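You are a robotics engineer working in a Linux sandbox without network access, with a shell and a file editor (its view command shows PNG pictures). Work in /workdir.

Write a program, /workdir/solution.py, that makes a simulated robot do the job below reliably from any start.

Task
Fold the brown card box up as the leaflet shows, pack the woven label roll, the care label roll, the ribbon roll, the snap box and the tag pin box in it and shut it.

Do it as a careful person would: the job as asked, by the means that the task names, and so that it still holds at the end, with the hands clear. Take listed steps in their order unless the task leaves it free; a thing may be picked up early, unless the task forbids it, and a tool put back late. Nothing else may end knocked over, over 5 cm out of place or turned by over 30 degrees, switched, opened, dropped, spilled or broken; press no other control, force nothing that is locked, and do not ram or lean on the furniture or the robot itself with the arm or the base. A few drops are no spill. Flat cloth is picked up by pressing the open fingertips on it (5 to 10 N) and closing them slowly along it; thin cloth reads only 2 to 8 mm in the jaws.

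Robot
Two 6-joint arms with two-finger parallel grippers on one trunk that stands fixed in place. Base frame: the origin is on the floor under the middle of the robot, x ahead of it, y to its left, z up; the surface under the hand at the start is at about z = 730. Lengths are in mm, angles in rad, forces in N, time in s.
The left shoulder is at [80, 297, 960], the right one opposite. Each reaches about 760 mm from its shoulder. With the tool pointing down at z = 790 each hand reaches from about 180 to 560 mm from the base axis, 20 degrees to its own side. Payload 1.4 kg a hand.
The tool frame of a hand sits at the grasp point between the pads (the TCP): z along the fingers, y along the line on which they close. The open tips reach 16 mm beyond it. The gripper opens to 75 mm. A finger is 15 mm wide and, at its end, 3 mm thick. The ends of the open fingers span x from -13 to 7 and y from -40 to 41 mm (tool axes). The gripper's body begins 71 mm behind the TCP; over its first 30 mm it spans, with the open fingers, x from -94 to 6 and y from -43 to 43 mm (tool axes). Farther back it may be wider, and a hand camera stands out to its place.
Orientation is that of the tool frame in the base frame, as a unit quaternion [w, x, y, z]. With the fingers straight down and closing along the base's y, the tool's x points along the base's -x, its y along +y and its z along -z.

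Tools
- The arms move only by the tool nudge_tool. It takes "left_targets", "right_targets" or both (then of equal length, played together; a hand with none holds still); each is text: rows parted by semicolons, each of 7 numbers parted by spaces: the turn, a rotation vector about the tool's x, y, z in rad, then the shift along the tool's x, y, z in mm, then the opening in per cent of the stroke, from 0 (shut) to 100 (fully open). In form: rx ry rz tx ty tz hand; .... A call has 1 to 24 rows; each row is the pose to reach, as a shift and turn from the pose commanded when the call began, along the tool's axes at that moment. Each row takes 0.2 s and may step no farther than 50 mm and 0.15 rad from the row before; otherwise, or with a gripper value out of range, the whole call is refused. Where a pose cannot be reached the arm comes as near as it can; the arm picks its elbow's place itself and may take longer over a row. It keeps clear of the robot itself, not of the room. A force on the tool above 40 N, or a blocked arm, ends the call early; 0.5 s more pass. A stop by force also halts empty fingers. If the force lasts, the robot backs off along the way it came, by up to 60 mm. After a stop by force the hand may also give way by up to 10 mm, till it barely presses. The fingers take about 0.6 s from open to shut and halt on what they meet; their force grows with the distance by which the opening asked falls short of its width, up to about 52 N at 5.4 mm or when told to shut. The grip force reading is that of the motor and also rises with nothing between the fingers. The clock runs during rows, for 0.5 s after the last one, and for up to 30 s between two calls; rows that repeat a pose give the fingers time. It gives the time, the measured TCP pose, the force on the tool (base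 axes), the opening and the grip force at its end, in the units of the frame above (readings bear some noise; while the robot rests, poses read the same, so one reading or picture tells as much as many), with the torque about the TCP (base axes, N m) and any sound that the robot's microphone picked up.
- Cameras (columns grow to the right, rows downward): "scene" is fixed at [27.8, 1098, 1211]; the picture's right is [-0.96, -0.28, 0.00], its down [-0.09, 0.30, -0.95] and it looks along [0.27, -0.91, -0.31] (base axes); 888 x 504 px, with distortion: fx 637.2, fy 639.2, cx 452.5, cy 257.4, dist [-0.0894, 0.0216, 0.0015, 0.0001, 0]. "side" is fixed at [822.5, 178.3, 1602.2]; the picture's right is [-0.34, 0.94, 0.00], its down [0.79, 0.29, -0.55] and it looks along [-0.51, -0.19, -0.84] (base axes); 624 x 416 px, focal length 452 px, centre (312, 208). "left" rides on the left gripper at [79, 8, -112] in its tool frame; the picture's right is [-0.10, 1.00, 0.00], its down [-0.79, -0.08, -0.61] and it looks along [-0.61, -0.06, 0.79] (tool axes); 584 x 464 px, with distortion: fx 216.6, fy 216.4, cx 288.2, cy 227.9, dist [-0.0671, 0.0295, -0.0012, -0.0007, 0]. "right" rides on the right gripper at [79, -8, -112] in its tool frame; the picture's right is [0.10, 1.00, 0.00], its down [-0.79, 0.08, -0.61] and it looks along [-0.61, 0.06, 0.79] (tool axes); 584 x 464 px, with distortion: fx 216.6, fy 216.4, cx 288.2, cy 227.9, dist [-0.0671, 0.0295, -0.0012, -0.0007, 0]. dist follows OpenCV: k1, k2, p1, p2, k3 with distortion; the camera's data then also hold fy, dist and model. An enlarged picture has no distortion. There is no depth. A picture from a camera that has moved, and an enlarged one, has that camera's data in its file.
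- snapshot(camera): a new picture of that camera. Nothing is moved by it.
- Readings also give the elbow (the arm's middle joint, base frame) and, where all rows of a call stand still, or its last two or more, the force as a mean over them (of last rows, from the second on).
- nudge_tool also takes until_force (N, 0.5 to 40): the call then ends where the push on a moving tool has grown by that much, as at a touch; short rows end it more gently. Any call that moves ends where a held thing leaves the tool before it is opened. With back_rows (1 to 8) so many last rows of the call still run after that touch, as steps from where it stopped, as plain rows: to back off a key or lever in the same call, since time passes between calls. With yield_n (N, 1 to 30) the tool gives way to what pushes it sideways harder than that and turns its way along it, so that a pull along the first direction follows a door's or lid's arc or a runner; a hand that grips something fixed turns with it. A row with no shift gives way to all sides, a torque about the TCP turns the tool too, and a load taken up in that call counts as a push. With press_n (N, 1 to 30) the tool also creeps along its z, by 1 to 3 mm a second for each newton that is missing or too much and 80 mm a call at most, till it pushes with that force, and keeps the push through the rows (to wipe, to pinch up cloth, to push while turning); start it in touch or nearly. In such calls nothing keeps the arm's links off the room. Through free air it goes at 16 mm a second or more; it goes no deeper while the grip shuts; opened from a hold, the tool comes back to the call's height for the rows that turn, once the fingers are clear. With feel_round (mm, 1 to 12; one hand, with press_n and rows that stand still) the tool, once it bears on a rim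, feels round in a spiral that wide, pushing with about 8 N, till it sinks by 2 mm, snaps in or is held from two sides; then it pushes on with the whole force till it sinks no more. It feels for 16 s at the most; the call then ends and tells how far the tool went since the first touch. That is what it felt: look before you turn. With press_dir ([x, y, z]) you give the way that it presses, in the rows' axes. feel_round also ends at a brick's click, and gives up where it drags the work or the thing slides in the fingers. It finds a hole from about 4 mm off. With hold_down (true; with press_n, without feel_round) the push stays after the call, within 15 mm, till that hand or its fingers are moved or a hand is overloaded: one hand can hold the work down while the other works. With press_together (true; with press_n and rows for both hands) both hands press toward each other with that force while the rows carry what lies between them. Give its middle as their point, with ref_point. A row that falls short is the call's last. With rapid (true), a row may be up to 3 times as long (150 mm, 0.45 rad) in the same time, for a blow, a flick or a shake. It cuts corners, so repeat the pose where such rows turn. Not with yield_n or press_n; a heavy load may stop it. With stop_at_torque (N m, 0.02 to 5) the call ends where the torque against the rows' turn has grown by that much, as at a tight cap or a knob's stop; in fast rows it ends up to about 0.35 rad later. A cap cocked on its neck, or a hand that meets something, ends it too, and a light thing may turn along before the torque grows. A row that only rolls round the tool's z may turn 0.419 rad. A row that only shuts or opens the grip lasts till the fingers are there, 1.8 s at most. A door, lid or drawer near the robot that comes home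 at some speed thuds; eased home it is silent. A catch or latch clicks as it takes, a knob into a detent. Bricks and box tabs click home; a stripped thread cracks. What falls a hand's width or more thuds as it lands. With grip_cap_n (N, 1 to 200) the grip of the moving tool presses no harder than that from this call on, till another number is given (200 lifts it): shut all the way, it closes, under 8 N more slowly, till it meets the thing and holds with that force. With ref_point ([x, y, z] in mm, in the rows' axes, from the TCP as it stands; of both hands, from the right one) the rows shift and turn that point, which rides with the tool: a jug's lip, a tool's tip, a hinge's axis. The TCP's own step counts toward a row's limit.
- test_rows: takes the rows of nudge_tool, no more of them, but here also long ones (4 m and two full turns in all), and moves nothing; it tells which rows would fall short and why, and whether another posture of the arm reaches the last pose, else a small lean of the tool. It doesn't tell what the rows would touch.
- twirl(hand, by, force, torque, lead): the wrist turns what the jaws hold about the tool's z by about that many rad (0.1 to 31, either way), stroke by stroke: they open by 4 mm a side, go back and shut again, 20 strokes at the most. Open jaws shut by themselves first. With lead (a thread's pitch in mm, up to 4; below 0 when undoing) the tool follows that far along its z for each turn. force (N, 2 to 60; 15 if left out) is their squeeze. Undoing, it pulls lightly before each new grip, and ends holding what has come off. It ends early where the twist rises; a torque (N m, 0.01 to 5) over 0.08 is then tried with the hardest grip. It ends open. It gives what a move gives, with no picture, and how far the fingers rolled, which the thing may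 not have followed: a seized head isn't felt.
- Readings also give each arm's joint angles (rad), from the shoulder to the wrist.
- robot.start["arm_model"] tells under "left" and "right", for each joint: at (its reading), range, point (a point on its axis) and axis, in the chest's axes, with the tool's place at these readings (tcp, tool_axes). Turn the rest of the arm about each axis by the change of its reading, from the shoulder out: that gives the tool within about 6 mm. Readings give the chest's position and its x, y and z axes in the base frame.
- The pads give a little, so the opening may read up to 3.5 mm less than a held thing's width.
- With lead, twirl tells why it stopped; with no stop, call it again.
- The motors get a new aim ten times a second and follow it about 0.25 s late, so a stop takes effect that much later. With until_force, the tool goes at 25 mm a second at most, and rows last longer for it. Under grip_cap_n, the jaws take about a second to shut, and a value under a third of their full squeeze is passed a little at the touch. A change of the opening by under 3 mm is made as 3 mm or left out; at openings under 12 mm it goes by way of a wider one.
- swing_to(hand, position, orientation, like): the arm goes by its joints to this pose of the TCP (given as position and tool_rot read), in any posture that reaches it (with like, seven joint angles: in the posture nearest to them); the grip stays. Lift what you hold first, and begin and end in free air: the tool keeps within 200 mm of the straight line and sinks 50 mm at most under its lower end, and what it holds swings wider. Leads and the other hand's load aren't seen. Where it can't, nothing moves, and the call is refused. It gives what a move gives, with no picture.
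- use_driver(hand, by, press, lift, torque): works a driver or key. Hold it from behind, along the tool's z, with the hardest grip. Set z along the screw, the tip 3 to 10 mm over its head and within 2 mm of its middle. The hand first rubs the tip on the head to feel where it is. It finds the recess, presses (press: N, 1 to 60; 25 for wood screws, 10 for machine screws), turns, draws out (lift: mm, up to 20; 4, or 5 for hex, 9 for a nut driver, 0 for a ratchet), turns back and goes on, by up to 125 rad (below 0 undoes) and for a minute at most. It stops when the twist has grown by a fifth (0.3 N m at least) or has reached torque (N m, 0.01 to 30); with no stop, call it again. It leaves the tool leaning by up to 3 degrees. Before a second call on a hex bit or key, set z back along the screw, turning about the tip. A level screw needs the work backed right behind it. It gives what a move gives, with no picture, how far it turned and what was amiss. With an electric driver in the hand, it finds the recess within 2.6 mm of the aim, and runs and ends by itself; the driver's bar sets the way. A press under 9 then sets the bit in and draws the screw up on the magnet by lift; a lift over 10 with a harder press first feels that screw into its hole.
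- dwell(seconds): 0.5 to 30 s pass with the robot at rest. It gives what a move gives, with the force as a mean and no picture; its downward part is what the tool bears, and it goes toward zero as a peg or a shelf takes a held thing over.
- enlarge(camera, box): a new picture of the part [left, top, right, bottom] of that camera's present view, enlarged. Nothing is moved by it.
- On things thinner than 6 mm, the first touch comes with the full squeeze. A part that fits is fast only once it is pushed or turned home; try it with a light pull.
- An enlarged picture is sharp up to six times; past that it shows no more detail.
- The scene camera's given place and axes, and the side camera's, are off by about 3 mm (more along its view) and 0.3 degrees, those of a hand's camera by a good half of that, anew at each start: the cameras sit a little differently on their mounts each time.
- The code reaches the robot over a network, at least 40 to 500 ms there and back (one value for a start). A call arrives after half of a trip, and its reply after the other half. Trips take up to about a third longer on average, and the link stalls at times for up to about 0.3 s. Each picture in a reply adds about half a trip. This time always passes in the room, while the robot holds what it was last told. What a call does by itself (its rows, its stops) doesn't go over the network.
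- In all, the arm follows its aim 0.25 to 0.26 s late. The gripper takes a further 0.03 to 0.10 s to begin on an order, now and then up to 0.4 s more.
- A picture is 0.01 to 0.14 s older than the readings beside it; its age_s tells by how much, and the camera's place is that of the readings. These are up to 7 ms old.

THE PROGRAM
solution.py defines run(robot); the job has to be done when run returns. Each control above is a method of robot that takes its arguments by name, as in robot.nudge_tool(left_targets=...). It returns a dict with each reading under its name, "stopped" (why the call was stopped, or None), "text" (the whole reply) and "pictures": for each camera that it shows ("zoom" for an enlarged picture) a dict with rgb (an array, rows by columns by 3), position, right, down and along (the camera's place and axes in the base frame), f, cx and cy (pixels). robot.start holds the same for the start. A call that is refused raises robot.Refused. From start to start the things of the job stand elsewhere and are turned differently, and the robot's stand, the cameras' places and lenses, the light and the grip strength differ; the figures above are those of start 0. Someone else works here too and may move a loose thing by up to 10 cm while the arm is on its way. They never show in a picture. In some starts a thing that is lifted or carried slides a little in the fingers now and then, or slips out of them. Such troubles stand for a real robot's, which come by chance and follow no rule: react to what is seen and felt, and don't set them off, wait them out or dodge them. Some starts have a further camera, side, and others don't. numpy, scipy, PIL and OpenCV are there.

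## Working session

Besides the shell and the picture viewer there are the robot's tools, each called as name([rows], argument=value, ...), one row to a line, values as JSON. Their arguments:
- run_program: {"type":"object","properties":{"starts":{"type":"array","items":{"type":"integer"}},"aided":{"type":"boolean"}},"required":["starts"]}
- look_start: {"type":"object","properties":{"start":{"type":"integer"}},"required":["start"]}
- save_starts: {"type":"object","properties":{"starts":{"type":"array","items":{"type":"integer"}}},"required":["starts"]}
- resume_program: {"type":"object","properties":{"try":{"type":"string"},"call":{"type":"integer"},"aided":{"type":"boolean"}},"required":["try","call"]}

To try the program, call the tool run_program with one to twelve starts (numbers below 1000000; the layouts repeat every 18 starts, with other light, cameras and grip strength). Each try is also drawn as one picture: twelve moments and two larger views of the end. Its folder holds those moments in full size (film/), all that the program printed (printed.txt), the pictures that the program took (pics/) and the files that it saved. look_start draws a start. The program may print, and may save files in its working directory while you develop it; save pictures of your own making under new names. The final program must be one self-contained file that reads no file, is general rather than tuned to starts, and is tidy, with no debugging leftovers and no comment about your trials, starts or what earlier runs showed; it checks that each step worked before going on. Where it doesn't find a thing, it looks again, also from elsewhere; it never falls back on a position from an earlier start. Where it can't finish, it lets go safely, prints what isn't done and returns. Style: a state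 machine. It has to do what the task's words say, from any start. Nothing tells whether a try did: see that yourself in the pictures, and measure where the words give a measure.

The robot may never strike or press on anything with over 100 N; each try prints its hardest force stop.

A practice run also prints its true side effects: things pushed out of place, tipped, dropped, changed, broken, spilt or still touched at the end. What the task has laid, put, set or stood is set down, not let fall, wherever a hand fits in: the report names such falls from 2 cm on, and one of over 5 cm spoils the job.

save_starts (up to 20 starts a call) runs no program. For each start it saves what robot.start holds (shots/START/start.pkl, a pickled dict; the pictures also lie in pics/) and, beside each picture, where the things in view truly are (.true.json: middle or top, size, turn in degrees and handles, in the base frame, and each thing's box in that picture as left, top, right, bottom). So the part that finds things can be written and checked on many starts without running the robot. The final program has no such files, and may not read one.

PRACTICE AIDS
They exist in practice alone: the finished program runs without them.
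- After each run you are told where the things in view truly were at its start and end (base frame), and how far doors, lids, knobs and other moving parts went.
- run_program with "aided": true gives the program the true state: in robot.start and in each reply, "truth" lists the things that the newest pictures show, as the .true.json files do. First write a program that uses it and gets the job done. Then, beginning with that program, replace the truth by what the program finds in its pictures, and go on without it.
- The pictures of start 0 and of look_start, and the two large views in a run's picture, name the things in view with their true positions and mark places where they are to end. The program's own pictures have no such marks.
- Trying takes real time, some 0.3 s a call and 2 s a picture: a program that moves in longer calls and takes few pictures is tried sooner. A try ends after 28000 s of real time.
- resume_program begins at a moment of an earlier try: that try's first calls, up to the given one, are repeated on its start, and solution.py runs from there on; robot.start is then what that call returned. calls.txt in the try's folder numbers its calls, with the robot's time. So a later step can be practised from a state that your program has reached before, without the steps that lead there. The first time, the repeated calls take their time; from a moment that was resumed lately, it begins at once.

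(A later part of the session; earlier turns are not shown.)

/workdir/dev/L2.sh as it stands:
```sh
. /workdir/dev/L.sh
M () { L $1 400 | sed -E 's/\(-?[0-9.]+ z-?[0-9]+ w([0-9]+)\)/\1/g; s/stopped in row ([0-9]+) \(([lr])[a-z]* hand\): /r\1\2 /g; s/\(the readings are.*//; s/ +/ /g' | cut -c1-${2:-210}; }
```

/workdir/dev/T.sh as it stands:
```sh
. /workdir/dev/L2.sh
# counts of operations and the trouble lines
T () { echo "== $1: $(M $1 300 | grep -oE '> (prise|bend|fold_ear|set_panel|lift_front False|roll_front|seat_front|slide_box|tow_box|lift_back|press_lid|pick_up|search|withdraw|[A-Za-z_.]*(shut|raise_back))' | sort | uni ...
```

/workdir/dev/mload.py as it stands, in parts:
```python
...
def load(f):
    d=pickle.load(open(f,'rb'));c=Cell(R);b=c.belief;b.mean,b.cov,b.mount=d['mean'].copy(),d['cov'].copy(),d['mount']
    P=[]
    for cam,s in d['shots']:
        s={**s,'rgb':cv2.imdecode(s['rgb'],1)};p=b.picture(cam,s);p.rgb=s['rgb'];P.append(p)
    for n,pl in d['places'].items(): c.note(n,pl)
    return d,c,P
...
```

```bash
cd /workdir; . dev/T.sh; M runs/158_start137 260 | sed -n '27,38p'; M runs/158_start137 260 | sed -n '1p'; grep "prise left side" runs/158_start137/printed.txt | cut -c1-330 | head -8;  grep "prise left side" runs/158_start155/printed.txt runs/152_start119/printed.txt | cut -c1-360; ls runs/158_start137/s0[01]*; python3 - <<'EOF'
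import pickle,cv2,numpy as np
d=pickle.load(open('/workdir/runs/158_start156/i0718.pkl','rb'));im=cv2.imdecode(d['shots'][0][1]['rgb'],1)[...,::-1]
e=pickle.load(open('/workdir/runs/158_start137/l0078.pkl','rb'));im2=cv2.imdecode(e['shots'][0][1]['rgb'],1)[...,::-1]
cv2.imwrite('/tmp/a.png',np.hstack([im,im2]));print(d['truth'].get('ribbon roll'),e['truth'].get('box'),e['truth'].get('left side'),e['mean'][-20:].round(2))
EOF
```

```text
[207]> slide_box R s25 ((0,-140),right,0,0,9) L s25 ((0,200),left,0,0.25,9) gap205 LOOK@211 0.973 (0.973) [0.7 6.2 1.6] 400,-27,-4 lbe=5
> prise left side R s25 (-48,0,1,0) 75 75 61 56 55 74 60 55 53 = True
[233]> bend left side 170 L s25 (-25,0.15,-1,0.2) R s20 gap38 LOOK@236 0.993 (0.572,0.993) 
sides: the box has moved
> withdraw 393,-26,-4 ls=4 lfe=4/0 lbe=7/0
[243]> prise left side R s24 (25,0,1,0) 75 74 69 62 60 75 61 61 59 = True
[258]> bend left side 170 L s25 (-25,0.15,-1,0.2) R s22 gap33 388,-24,-5 ls=87/87 lfe=-39/-39 lbe=-39/-39
[275]> slide_box R s25 ((0,-140),right,0,0,9) L s25 ((0,200),left,0,0,9) gap146 LOOK@279 1 (1) [1.1 6.9 1.8] 371,-41,-5 
> prise right side R s24 (-48,0,-1,0) 75 75 64 63 62 75 61 61 60 = True
[303]> bend right side 170 R s24 (-25,0.15,-1,0.12) L s23 gap32 373,-45,-7 rs=83/83 rfe=-9/-11 rbe=-10/-11
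[320]> fold_ear right back ear 161 L s25 (R,0.4,21.5) R s25 gap51 374,-45,-6 rs=74/74 rfe=-11/-11 rbe=83/83
[336]> fold_ear right back ear 161 L s25 (R,0.4,14.6) R s25 gap34 LOOK@339 1.01 (1.01) [5 7.4 2 ] 374,-44,-7 rs=71/71 rfe=-11/-11 rbe=87/87
 [0] s1.00 l1.00 r0.99 l1.01 r0.95 l1.00 l0.99 l1.01 r1.00 r1.00 r0.99 edge None edge 224 edge 210 edge 226
> prise left side R s25 (0,0,1,0) (-0.3 z4 w75) (0.7 z2 w75) (0.4 z1 w64) (0.7 z1 w64) (0.2 z2 w63) (0.9 z2 w75) (0.4 z1 w63) (0.7 z1 w63) (0.5 z2 w62) = True
> prise left side R s24 (0,0,1,0) (-0.2 z4 w75) (1.2 z2 w74) (0.7 z2 w64) (0.9 z1 w63) (0.2 z2 w62) (1.1 z2 w75) (0.6 z2 w62) (0.8 z1 w62) (0.6 z2 w61) = True
> prise left side R s25 (0,0,1,0) LOOK@124 1.01 (1.01) [2.2 6.  1.8] (-0.1 z3 w75) (1.0 z3 w75) (1.6 z2 w60) (1.7 z2 w57) (0.5 z2 w56) (2.1 z2 w75) (1.5 z1 w57) (1.6 z1 w56) (1.7 z2 w55) = True
> prise left side R s25 (-25,0,1,0) (-0.3 z4 w75) (1.3 z2 w75) (1.4 z1 w65) (1.6 z1 w61) (0.4 z1 w60) (1.7 z2 w74) (1.3 z1 w61) (1.5 z1 w60) (1.2 z2 w58) = True
> prise left side R s24 (-25,0,1,0) (-0.1 z3 w75) (1.0 z2 w75) (1.6 z2 w59) (1.7 z1 w58) (0.2 z1 w56) (2.1 z2 w75) (1.7 z1 w63) (1.7 z1 w56) (1.8 z2 w54) = True
> prise left side R s25 (-48,0,1,0) (-0.1 z5 w75) (1.4 z3 w75) (1.7 z2 w61) (2.0 z1 w56) (0.6 z1 w55) (2.3 z2 w74) (1.8 z1 w60) (1.9 z1 w55) (2.1 z2 w53) = True
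> prise left side R s24 (25,0,1,0) (-0.1 z2 w75) (0.9 z1 w74) (0.7 z1 w69) (0.7 z0 w62) (0.4 z1 w60) (0.8 z1 w75) (0.5 z0 w61) (0.6 z0 w61) (0.5 z1 w59) = True
runs/158_start155/printed.txt:> prise left side R s25 (0,0,1,0) (0.1 z-3 w75) (0.7 z-3 w75) (0.2 z-3 w65) (0.4 z-3 w64) (0.1 z-3 w62) (0.7 z-3 w75) (0.2 z-3 w63) (0.5 z-3 w63) (0.7 z-2 w62) = True
runs/152_start119/printed.txt:> prise left side R s25 (0,0,1,0) (0.1 z2 w74) (1.1 z2 w74) (0.6 z2 w66) (0.9 z1 w65) (0.7 z2 w63) (1.0 z2 w75) (0.6 z1 w64) (0.7 z1 w64) (0.6 z2 w63) = True
runs/158_start137/s0000.pkl
runs/158_start137/s0037.pkl
runs/158_start137/s0075.pkl
runs/158_start137/s0085.pkl
runs/158_start137/s0100.pkl
runs/158_start137/s0110.pkl
runs/158_start137/s0136.pkl
runs/158_start137/s0145.pkl
runs/158_start137/s0172.pkl
runs/158_start137/s0182.pkl
runs/158_start137/s0197.pkl
[ 323.    9.  754. -146.   91.] [ 3.87000000e+02 -2.90000000e+01 -1.57079633e-01] 4.3 [ 0.    0.    0.03 -0.01  0.01 -0.03 -0.01  0.01 -0.   -0.   -0.    0.71
 -0.25 -0.55  0.    0.    0.    0.   -0.    0.  ]
```

View /tmp/a.png

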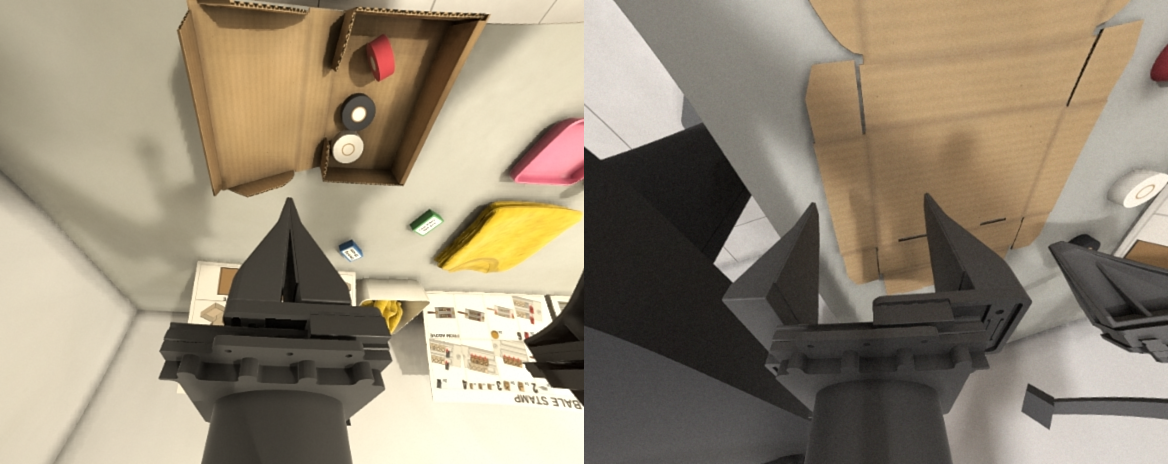

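```bash
cd /workdir && cat src/8_job.py
```

```text
"§ The job"
class GiveUp(Exception):
    """A step has failed too often."""
WINDOWS={**dict.fromkeys(SIDES,(83,125)),**dict.fromkeys(EARS[:2],(80,110)),**dict.fromkeys(EARS[2:],(86,125)),**dict.fromkeys(WINGS,(87,125)),'flap':(50,150)}
"# Where the box lies for each stage: its least x, its least distance from the table's edge, how far it lies to the side that its front faces, and by how many degrees its lid is turned away from the robot. Panels on the robot's side need table under their edges."
STAGES={'near side':(400,172,25,4),'walls':(368,48,42,5),'near ear':(396,48,42,1),'front':(374,55,12,4),'near wing':(395,108,105,15),'cover':(382,55,92,-3),'contents':(380,70,25,4)}
"# No more than a corner of the blank juts out over the table's edge."
OVERHANG=75
class Job:
    """The state machine. Each state makes one move, checks its outcome and names the state to go on with."""
    def __init__(self,robot):
        self.cell=Cell(robot);self.belief=self.cell.belief
        self.tries=Counter();self.prised=set();self.in_doubt=();self.stage=None;self.state=self.survey
    def run(self):
        shaken=False
        while self.state:
            try:
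                if shaken: self.recover()
                shaken=False;self.state=self.state()
            except(Trouble,ArithmeticError,LookupError,ValueError) as trouble:
                print(f'{self.state.__name__}: {trouble}');shaken=True
                self.attempt('get past '+self.state.__name__,16)
    def attempt(self,what,limit):
        """Count a try at something. Later tries choose more freely among the ways to do it."""
        self.cell.variety=min(12,5*self.tries[what]);self.tries[what]+=1
        if self.tries[what]>limit: raise GiveUp(f'could not {what}')
    def recover(self):
        self.cell.withdraw()
        if self.state!=self.survey and not self.cell.hold: self.check_creases()
    def work_on(self,*creases):
        """Mark creases as unknown until they have been measured again."""
        self.in_doubt=creases
    def check_creases(self):
        self.cell.observe(*self.in_doubt);self.in_doubt=()
    def is_set(self,name): return WINDOWS[name][0]<=self.belief.angle(name)<=WINDOWS[name][1]
    def nearest_first(self,names): return sorted(names,key=lambda name:self.belief.crease(name)[0,3])
    def work_pose(self,stage):
        """Where the box is to lie for a stage, turned the way that is nearer to how it lies now."""
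        cell=self.cell;least_x,from_edge,y,turn=STAGES[stage];x=max(least_x,cell.near_edge+from_edge)
        if np.cos(self.belief.part('box')[2])<0: return np.array([x,y,np.radians(180+turn)])
        return np.array([x,min(-y,cell.left_bound-290),np.radians(-turn)])
    def position(self,stage):
        """Bring the box to its place for a stage. Once there, it may drift while the work goes well."""
        goal=self.work_pose(stage);leeway=1.7 if stage==self.stage and not self.cell.variety else 1
        for _ in range(5):
            x,y,turn=self.belief.part('box')-goal;near=stage.startswith('near')
            if -13*(1 if near else leeway)<x<(12+18*near)*leeway and abs(y)<20*leeway and abs(wrap(turn))<0.1*leeway: break
            if self.make_room([goal],CLEAR-12): continue
            (tow_box if self.belief.angle('front')>80 else slide_box)(self.cell,goal);self.cell.observe();leeway*=1.15
        self.stage=stage
    def zone(self,goals):
        """Points on the table that the box covers on its way to some poses."""
        start=self.belief.part('box');points=fold_points(panel_frames(self.belief.angles()),FACE_PANEL,FACE_POINT)[::2]
        changes=[np.r_[goal[:2]-start[:2],wrap(goal[2]-start[2])] for goal in goals]
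        poses=[start+t*change for change in changes for t in np.linspace(0,1,6)]
        return np.vstack([apply(box_frame(pose),points)[:,:2] for pose in poses or[start]])
    def in_the_way(self,goals,margin):
        zone=self.zone(goals);gaps={name:cdist([place[:2,3]],zone).min() for name,place in self.cell.items.items()}
        return sorted((name for name in gaps if gaps[name]<margin),key=lambda name:-self.cell.items[name][0,3])
    def make_room(self,goals,margin):
        """Move one item that is in the way to a free spot. Returns whether there was any."""
        names=self.in_the_way(goals,margin)
        if names: self.attempt(f'move the {names[0]} aside',7);self.set_aside(names[0],self.zone(goals))
        return bool(names)
    def spare_places(self,name,origin,zone):
        folded={**dict.fromkeys(CREASES,90),'back':46,'lid':0,'flap':65}
        later=apply(box_frame(self.work_pose('contents'))@inverse(self.belief.box()),self.belief.standing(folded))
        return spare_places(self.cell,name,origin[:2,3],zone,np.r_[later,self.cell.obstacles(skip=[name,*NAMES])])
    def set_aside(self,name,zone):
        spare=self.spare_places(name,self.cell.items[name],zone);hold,slack=plan_hold(self.cell,name,spare)
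        reach=min(np.linalg.norm(from_shoulder(hand,self.cell.items[name][:3,3])) for hand in HANDS)
        if slack<3 and reach>630 and self.tries[f'draw the {name} nearer']<4:
            self.attempt(f'draw the {name} nearer',4);draw_nearer(self.cell,name)
        elif hold is None: raise Trouble(f'no way to move the {name} was found')
        else: set_down(self.cell,pick_up(self.cell,hold),spare)
    def tend_items(self):
        """Set down an item that a trouble has left in a hand, and look for those that are lost."""
        cell=self.cell
        if cell.hold and is_held(cell,cell.hold):
            hold=cell.hold;start=cell.aim(hold.hand)@inverse(hold.at(frame(),0).pose)
            fits_in=self.state==self.pack and best_place(cell,hold,None)[0]>-3 and self.tries['get past pack']%3
            set_down(cell,start,None if fits_in else self.spare_places(hold.name,start,self.zone([self.work_pose('contents')])))
        cell.hold=None;lost=[name for name in ITEMS if name not in cell.places()]
        if lost and(missing:=search(cell,lost)): raise Trouble(f'the {missing[0]} was not found')
    def survey(self):
        """Find the blank and the items, and learn the arms' errors from views of the blank."""
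        cell,belief=self.cell,self.belief;self.attempt('find the box and the items',4)
        pictures=[cell.snapshot(camera) for camera in('scene',*HANDS)]
        belief.forget();belief.expect('box',belief.locate(pictures)[0],[25,25,0.1])
        for picture in pictures: belief.align(picture)
        if not cell.calibrate(): return self.survey
        cell.travel(dict.fromkeys(HANDS));cell.call('dwell',seconds=0.5);pictures=pictures[1:]+[cell.snapshot(hand) for hand in HANDS]
        blank=apply(belief.box(),RIM_POINT);limit=blank[:,0].min()+OVERHANG
        edges=[edge for picture in pictures if(edge:=find_table_edge(belief,picture,limit))]
        if not edges and limit>240: raise Trouble("the table's edge was not seen")
        cell.near_edge=np.median(edges or[limit])
        self.tend_items();items=np.array([place[:2,3] for place in cell.items.values()])
        cell.far_bound=max(items[:,0].max()+45,630)
        cell.right_bound=min(items[:,1].min(),-360)-70;cell.left_bound=max(items[:,1].max()+60,blank[:,1].max()+20,230)
        return self.clear
    def clear(self):
        """Move items that lie where the blank is to be folded."""
        self.tend_items()
        return self.clear if self.make_room([self.work_pose('near side'),self.work_pose('walls')],CLEAR) else self.sides
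    def raise_leaf(self,name,final,stage):
        self.attempt(f'fold the {name}',14);self.tend_items();self.position(stage);self.work_on(*(NAMES[i] for i in CARRIED[name]))
        if self.belief.angle(name)>=20 or name in self.prised:
            self.prised.discard(name);bend(self.cell,name,final);self.check_creases();return
        if not prise(self.cell,name): self.check_creases()
        if self.belief.angle(name)>4.5: self.prised.add(name)
        self.work_on()
    def can_lie_flat(self,side): return all(self.belief.angle(ear)<45 for ear in EARS if PANELS[ear].parent==side)
    def sides(self):
        for name,stage in zip(self.nearest_first(SIDES),('near side','walls')):
            if not self.is_set(name) and self.can_lie_flat(name): self.raise_leaf(name,170,stage);return self.sides
        return self.ears
    def right_a_side(self,tolerance,tries):
        """Stand up a side that leans too far, unless that was tried often enough. Returns whether it did."""
        for name in SIDES:
            what=f'right the {name} to within {tolerance} degrees';angle=self.belief.angle(name)
            if abs(angle-90.5)>tolerance and self.tries[what]<tries:
                self.attempt(what,tries);self.work_on(name)
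                if angle<58: bend(self.cell,name,97)
                else: set_panel(self.cell,name,95,90)
                self.check_creases()
                return True
        return False
    def ears(self):
        """Turn the four ears in, and leave the sides upright."""
        if any(self.belief.angle(name)<65 and self.can_lie_flat(name) for name in SIDES): return self.sides
        if self.right_a_side(26,4): return self.ears
        near,far=self.nearest_first(EARS[:2])
        for name in(*self.nearest_first(EARS[2:])[::-1],far,near):
            if not self.is_set(name) and(self.tries[f'fold the {name}']<4 or self.belief.angle(name)<65):
                self.attempt(f'fold the {name}',8);self.position('near ear' if name==near else 'walls');self.work_on(*(NAMES[i] for i in CARRIED[PANELS[name].parent]))
                fold_ear(self.cell,name,158 if 'front' in name else 161);self.check_creases()
                return self.ears
        return self.ears if self.right_a_side(5.5,1) else self.front
    def front(self):
        """Raise the front wall, and roll it over the ears until its tabs click."""
        cell,belief=self.cell,self.belief
        if belief.angle('front')<=80:
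            if self.right_a_side(10,3): return self.front
            if min(map(belief.angle,SIDES))<60: raise GiveUp('a side of the box does not stay up')
        self.attempt('lock the front wall',14);self.position('front');self.work_on(*FRONT_WALL)
        if belief.angle('front')<7: lift_front(cell,False)
        if belief.angle('front')<28: lift_front(cell,True)
        elif belief.angle('front')<=80 or not cell.clicks:
            roll_front(cell)
            if not cell.clicks: self.work_on(*FRONT_WALL,*SIDES)
        self.check_creases()
        if belief.angle('front')<=80: return self.front
        self.work_on('front');seat_front(cell);self.check_creases();self.tries['seat the front wall']+=1
        is_locked=belief.angle('front')>80 and(cell.clicks or self.tries['seat the front wall']>2)
        return self.cover if is_locked else self.front
    def cover(self):
        """Crease the lid's wings and its flap."""
        for name,final,stage in zip((*self.nearest_first(WINGS),'flap'),(170,170,125),('near wing','cover','cover')):
            if not self.is_set(name): self.raise_leaf(name,final,stage);return self.cover
        return self.back
    def back(self):
        angle=self.belief.angle('back')
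        if angle>38: return self.pack
        self.attempt('raise the back wall',7);self.position('contents');self.work_on('back','lid')
        if angle<15: lift_back(self.cell)
        else: Lid(self.cell).raise_back()
        self.check_creases()
        return self.back
    def pack(self):
        """Put the next item in its slot, by way of a nearer spot if need be, and look into the box."""
        cell=self.cell;self.tend_items()
        name=next((name for name in ITEMS if name not in cell.packed or not fits(name,cell.packed[name])),None)
        if name is None: return self.shut
        self.attempt(f'pack the {name}',9);self.position('contents');hold,slack=plan_hold(cell,name)
        tries=self.tries[f'pack the {name}']
        if slack<(2 if tries==1 else -3) and name in cell.items and tries%3: self.set_aside(name,self.zone([]));return self.pack
        if hold is None: raise Trouble(f'no way to pack the {name} was found')
        set_down(cell,pick_up(cell,hold),None);self.check_contents()
        return self.pack
    def check_contents(self):
        cell=self.cell;names=list(cell.packed);pictures=cell.observe()
        finds=[spot_items(cell,picture,names,self.belief.box()[:3,3],(110,110)) for picture in pictures]
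        for name in names:
            cell.forget(name);seen=[found[name] for found in finds if name in found]
            if seen: cell.note(name,max(seen,key=lambda find:find[0])[1])
    def gape(self): return 180-self.belief.angle('back')-self.belief.angle('lid')
    def right_a_wing(self):
        """Tilt in a wing that might catch on a side; after a failure, both. Returns whether it did."""
        failures=self.tries['shut the lid']
        for name in WINGS:
            what=f'right the {name} after {failures} failures'
            if(failures or self.belief.angle(name)<85) and not self.tries[what]:
                self.attempt(what,1);self.work_on(name);set_panel(self.cell,name,106,97)
                return True
        return False
    def shut(self):
        if self.gape()>50:
            self.position('contents');self.work_on(*COVER);self.check_creases()
            if self.right_a_wing(): return self.shut
        self.attempt('shut the lid',8);self.work_on('back','lid','flap')
        if self.gape()<12: press_lid(self.cell)
        else: Lid(self.cell).shut()
        return self.check
    def check(self):
        """Let the card settle with the hands off, and see that the lid has stayed down."""
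        self.cell.travel(dict.fromkeys(HANDS));self.cell.call('dwell',seconds=5);self.check_creases()
        if self.gape()>(3 if self.tries['shut the lid']<3 else 6) or self.belief.angle('flap')<75: return self.shut
        self.cell.observe(*SIDES);self.cell.travel(dict.fromkeys(HANDS))
        if min(map(self.belief.angle,SIDES))<75: raise GiveUp('a side of the box leans out')
        return None
    def abandon(self,reason):
        """Let go safely and tell what is left to do."""
        with suppress(Trouble): self.cell.withdraw()
        with suppress(Trouble):
            if self.cell.hold: self.tend_items()
        with suppress(Trouble): self.cell.travel(dict.fromkeys(HANDS))
        unpacked=', '.join(name for name in ITEMS if name not in self.cell.packed) or 'nothing'
        lid='shut' if self.gape()<6 and not self.in_doubt else 'not shut'
        print(f'Not done: {reason} (state {self.state.__name__}). The lid is {lid}. Still to pack: {unpacked}.')
def run(robot):
    job=Job(robot)
    try: job.run()
    except GiveUp as reason: job.abandon(reason)
    else: print('The box is folded, packed and shut.')
```

```bash
cd /workdir && cat src/6_folding.py | head -150
```

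```text
"§ Folding"
"# A grip says where along a crease a hand works, how it leans along the crease (a tangent), which of its two possible rolls it has, and how far it tilts to get under a panel's edge."
Grip=namedtuple('Grip','station lean roll tilt',defaults=[0])
"# For a panel that is prised off the table: its depth, the moment that folds it (N mm), and the places along its crease to work at."
Leaf=namedtuple('Leaf','depth moment stations')
LEAVES={'right side':Leaf(45.2,250,(-25,0,25)),'left side':Leaf(45.2,250,(-25,0,25)),'right wing':Leaf(36.5,195,(0,13,26)),'left wing':Leaf(36.5,195,(0,-13,-26)),'flap':Leaf(36.7,230,(-55,-40,-25,0,25,40,55))}
LEANS=(-0.3,-0.15,0,0.15,0.3)
def grips(stations,leans=LEANS,tilts=(0,)): return[Grip(*values) for values in product(stations,leans,(1,-1),tilts)]
def grip_cost(grip): return 80*grip.lean**2+abs(grip.station)/15
def finger(crease,grip,x,z,force=None,width=0,tilt=0,outer=False):
    """The step that puts one fingertip's inner edge at (x, z) in a crease's frame, pushing with force (x, z).

    The finger is the one nearer to the parent panel's middle, or else the outer one.
    """
    along=unit([tilt,grip.lean,-1]);closing=unit(np.array([1,0,0])-along*along[0])
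    edge=np.array([x,grip.station,z+6*abs(grip.lean)]);centre=edge+closing*width/2*(-1 if outer else 1)
    pose=crease@axes_frame(grip.roll*closing,along,centre-16*along)
    force=None if force is None else crease[:3,:3]@[force[0],0,force[1]]
    return Step(pose,width,force,apply(crease,[x,grip.station,z]))
def astride(crease,grip,angle,depth,width,offset=0):
    """The step with the jaws astride a panel that stands at an angle, the TCP at depth from its crease."""
    c,s=cos_sin(angle);normal=np.array([-s,0,c])
    centre=depth*np.array([c,0,s])+[0,grip.station,0]+offset*normal
    return Step(crease@axes_frame(grip.roll*normal,-unit([c,grip.lean,s]),centre),width)
LAG=np.array([7,7,0.05])
def slide_box(cell,goal):
    """Slide and turn the box towards a pose, with one fingertip pressed on each of its ends."""
    belief=cell.belief;flat=belief.angle('front')<4
    fronts=product((-55,0,55),(-140,) if flat else(-20,15));backs=product((-45,0,45),(165,200))
    ends=[(list(fronts),9 if flat else 6),(list(backs),9 if flat else 12)]
    def way(choice,start,end,n):
        spot,hand,out,side,force=choice;poses=np.linspace(start,end,n)
        return[pressing(leaning(hand,apply(box_frame(pose),[*spot,HALF_CARD]),out,MIRROR[hand]*side),force) for pose in poses]
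    def key_steps(choice):
        steps=way(choice,start,end,2);return steps+[steps[0].up(60)]
    start=belief.part('box');change=np.r_[goal[:2]-start[:2],wrap(goal[2]-start[2])];obstacles=belief.standing()
    change+=np.clip(change/3,-LAG,LAG)
    for part in(1,0.6,0.3):
        end=start+part*change;options=[[],[]]
        for found,(spots,force) in zip(options,ends):
            spots=[spot for spot in spots if min(apply(box_frame(pose),[*spot,0])[0] for pose in(start,end))>cell.near_edge+10]
            for hand in HANDS:
                choices=[c for c in product(spots,[hand],(0,0.25,0.5),(0,0.25),[force]) if cell.rate(hand,key_steps(c)[::2],obstacles)[0]>3]
                found+=cell.options(choices,key_steps,lambda c:abs(c[0][0])/10+(10*c[2]+5*c[3])-abs(c[0][1])/10,(),[hand])
            found.sort(key=lambda option:-option.value)
        if all(found and found[0].slack>5 for found in options): break
    choices={option.hand:option.choice for option in cell.team(*options)[:2]}
    cell.travel({hand:key_steps(choice)[-1] for hand,choice in choices.items()});cell.look(*HANDS)
    start=belief.part('box');n=int(max(np.hypot(*(end-start)[:2])/14,abs(end-start)[2]/0.06))+3
    ways={hand:way(choice,start,end,n) for hand,choice in choices.items()};drag={}
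    cell.move_both({hand:[steps[0].up(10),steps[0].slack(),steps[0]] for hand,steps in ways.items()},hold=1)
    for hand,steps in ways.items():
        run=tip_of(steps[-1].pose)-tip_of(steps[0].pose);drag[hand]=0.42*choices[hand][-1]*run/max(np.linalg.norm(run),25)
    cell.move_both({hand:[step.adding(drag[hand]) for step in steps[1:]] for hand,steps in ways.items()},150,hold=1)
    for _ in range(3):
        lags={hand:(tip_of(ways[hand][-1].pose)-tip_of(cell.pose(hand)))[:2] for hand in HANDS}
        if max(map(np.linalg.norm,lags.values()))<9: break
        for hand in HANDS:
            give=compliance(hand,cell.joints(hand),tip_of(cell.pose(hand)))[:2,:2]
            drag[hand][:2]+=0.8*np.linalg.solve(give,lags[hand])
            drag[hand]*=min(1,0.7*choices[hand][-1]/np.linalg.norm(drag[hand]))
        cell.move_both({hand:[ways[hand][-1].adding(drag[hand])] for hand in HANDS},hold=1)
    release={}
    for hand in HANDS:
        pose=raised(cell.pose(hand),ways[hand][-1].pose[2,3]-cell.pose(hand)[2,3]);press=pressing(pose,choices[hand][-1])
        cell.wanted[hand]=cell.wanted[hand]._replace(q=belief.motor_angles(hand,pose))
        release[hand]=[press,press,press.slack(),press.up(10),press.up(65)]
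    cell.move_both(release);belief.expect('box',end-np.clip((end-start)/4,-LAG,LAG),LAG)
def tow_box(cell,goal):
    """Take the locked front wall by its faces, and draw the box to a pose."""
    belief=cell.belief;wall=inverse(belief.box())@belief.crease('front');start=belief.part('box')
    def at(grip,pose,width): return astride(box_frame(pose)@wall,grip,90,41,width,3)
    def key_steps(grip): return[step for pose in(start,goal) for step in(at(grip,pose,34),at(grip,pose,34).up(50))]
    goal=np.r_[goal[:2],start[2]+wrap(goal[2]-start[2])];choices=grips((-30,0,30),(-0.5,-0.25,0,0.25,0.5))
    plan=cell.best(cell.options(choices,key_steps,lambda grip:30*grip.lean**2+abs(grip.station)/10,np.zeros((0,3))))
    hand,grip=plan.hand,plan.choice
    cell.approach(hand,at(grip,start,34),height=50);start=belief.part('box')
    cell.move(hand,[at(grip,start,34)],hold=1);cell.move(hand,[at(grip,start,0)],hold=5,grip_cap_n=20)
    if cell.opening(hand)<3: raise Trouble('the front wall was missed')
    cell.move(hand,[at(grip,pose,0) for pose in np.linspace(start,goal,4)[1:]],70,0.3)
    end=at(grip,goal,34);end=end._replace(pose=cell.creep(hand,end._replace(width=0))@end.pose)
    cell.move(hand,[end]*4+[end.up(60)]);belief.expect('box',goal,LAG)
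def prise(cell,name):
    """Break a flat panel's crease: one finger stands on its parent, the other lifts the panel's edge."""
    belief=cell.belief;crease=belief.crease(name);depth,_,stations=LEAVES[name]
    inset=min(25,66-depth);pinch=13 if name in SIDES else 15 if name in WINGS else 18;pivot=11
    def stand(grip,tilt,width,jaws,press=0,share=0,z=HALF_CARD):
        step=finger(crease,grip,-inset,z,(-min(4,pinch/4) if press and not jaws else 0,-press),width,np.tan(np.radians(tilt)))
        point=apply(crease,[share*width-inset,grip.station+6*np.sign(grip.lean),0])
        return step._replace(width=jaws,point=point)
    def key_steps(grip): return[stand(grip,-2,OPEN,OPEN,PRESS,0.2),stand(grip,12,62,62,PRESS),stand(grip,-2,OPEN,OPEN,z=55)]
    choices=grips(stations+(-48,48)*(name in SIDES),(-0.25,-0.15,-0.07,0,0.07,0.15,0.25))
    plan=cell.best(cell.options(choices,key_steps,lambda grip:abs(grip.station)/15+90*abs(grip.lean),cell.obstacles()))
    hand,grip=plan.hand,plan.choice;level=-2.6-cell.variety*cell.random.uniform(0,0.15)
    cell.approach(hand,stand(grip,level,OPEN,OPEN),height=55);crease=belief.crease(name)
    crease=cell.creep(hand,stand(grip,level,OPEN,OPEN,z=10))@crease
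    cell.move(hand,[stand(grip,level,OPEN,OPEN),stand(grip,level,OPEN,OPEN,6,0.4)],40,hold=1)
    crease=belief.crease(name);cell.move(hand,[stand(grip,level,OPEN,OPEN,PRESS,0.4)],40,hold=1)
    held=False
    for again in(True,False):
        cell.move(hand,[stand(grip,level,inset+depth,0,PRESS,0.45)],40,hold=4,grip_cap_n=9)
        cell.move(hand,[stand(grip,level,inset+depth,0,PRESS,0.2)],40,hold=1,grip_cap_n=pinch)
        caught=cell.opening(hand);inset=float(np.clip(caught-depth,15,38))
        rock=[stand(grip,tilt,caught-tilt/4,0,PRESS) for tilt in np.linspace(level,pivot,5)[1:]]
        cell.move(hand,rock,60,0.4,hold=2);holds=cell.opening(hand)>max(depth+3,caught-10);held|=holds
        opened=rock[-1]._replace(width=OPEN,force=0.9*rock[-1].force)
        if not(again and holds and inset<OPEN-depth-7): break
        cell.move(hand,[opened,stand(grip,pivot,OPEN,OPEN,PRESS),stand(grip,level,OPEN,OPEN,PRESS,0.4)],40,0.2,hold=1)
    away=[opened,opened._replace(force=opened.force/2),stand(grip,pivot,OPEN,OPEN,5),stand(grip,pivot,OPEN,OPEN,z=10),stand(grip,0,OPEN,OPEN,z=60)]
    cell.move(hand,away,90,0.4);belief.expect(name,7*held,5)
    return held
def bend(cell,name,final):
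    """Push a prised panel over to an angle, or flat on its parent, while the other hand holds the box."""
    belief=cell.belief;crease=belief.crease(name);depth,moment,stations=LEAVES[name]
    bite=7.5 if name in SIDES else 10;reach=depth-bite;first=max(0,belief.angle(name));width=OPEN if first<40 else 50;flatten=final>150
    def at(grip,x,z,force=None):
        return finger(crease,grip,x,z,force,width,-np.interp(x/depth,[0.4,0.9],[0.12,grip.tilt]),outer=True)
    def heave(grip,angle):
        """While the panel is low, it is friction on its edge that takes it up."""
        c,s=cos_sin(angle);push=np.interp(angle,[15,35],[1.6,1.2]);lift=(min(1,(angle-first+2)/14)-push*s)/c
        return at(grip,depth*c,low+depth*(s-cos_sin(first)[1]),moment/depth*np.array([-push,lift]))
    def arc(grip,angle):
        m=moment*(1 if first<25 else np.clip((angle-first+15)/(0.67*first+25),0.1,1));c,s=cos_sin(angle)
        if angle<90:
            push=m*np.interp(angle,[10,50,78,90],[1.45/depth,1/depth,0.8/depth,0.8/reach])
            return at(grip,depth*c+HALF_CARD*s,min(depth*s-min(bite,9),reach),(-push,0.3*m/depth*c))
        push=m/reach*np.interp(angle,[90,120,150],[0.82,0.7,0.3])
        return at(grip,reach*c+HALF_CARD*s,reach*s-HALF_CARD*c,(-push,m/reach*c))
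    def angle_at(point):
        x,_,z=apply(inverse(crease),point)
        return np.degrees(np.arccos(min(1,(x-1.2)/depth)) if x>1.2 else np.arctan2(max(z,1),x)+HALF_CARD/reach)
    def flat(grip,angle=165,force=24,slant=14):
        c,s=cos_sin(slant);return arc(grip,angle).slack().adding(force*(1 if name in SIDES else 0.8)*crease[:3,:3]@[-s,0,-c])
    def key_steps(grip):
        return[heave(grip,first) if first<25 else at(grip,outside,low,(-7,0)),arc(grip,100),at(grip,10,85),flat(grip) if flatten else arc(grip,final+25)]
    c,s=cos_sin(first);outside,low=max(0,depth*c)+9,-HALF_CARD if first<25 else min(depth*s-bite-2,reach-1)
    moving=[NAMES[i] for i in CARRIED[name]];obstacles=cell.obstacles(skip=moving)
    choices=grips(stations,tilts=(0.12,0.2) if first<25 else(0.12,))
    def cost_of(grip): return grip_cost(grip)-25*grip.tilt+(crowding(key_steps(grip),obstacles) if name=='flap' else 0)
    workers=cell.options(choices,key_steps,cost_of,obstacles)
    if name=='flap': spots={(x,y):(170-y)/2 for x in(-55,-30,0,30,55) for y in(130,150,170)}
    else:
        sideways={-50:0,50:0,**({-85:12,85:12} if name in SIDES else{})}
        spots={tuple(apply(inverse(belief.box())@crease,[-x,y,0])[:2]):cost for x in(95,130,165) for y,cost in sideways.items()}
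    helpers=cell.holders(spots,obstacles,moment/depth*crease[:3,0],cost_of=spots.get)
    worker,helper,_=cell.team(workers,helpers);hand,grip=worker.hand,worker.choice
    hold_down=cell.approach(hand,at(grip,outside,low),pressing(helper.choice[0]));crease=belief.crease(name)
    cell.descend(hand,[at(grip,outside,low+8*(first<25))],hold_down);run_up=[]
    if first<25:
        crease=raised(crease,cell.touch_down(hand,at(grip,outside,low)))
```

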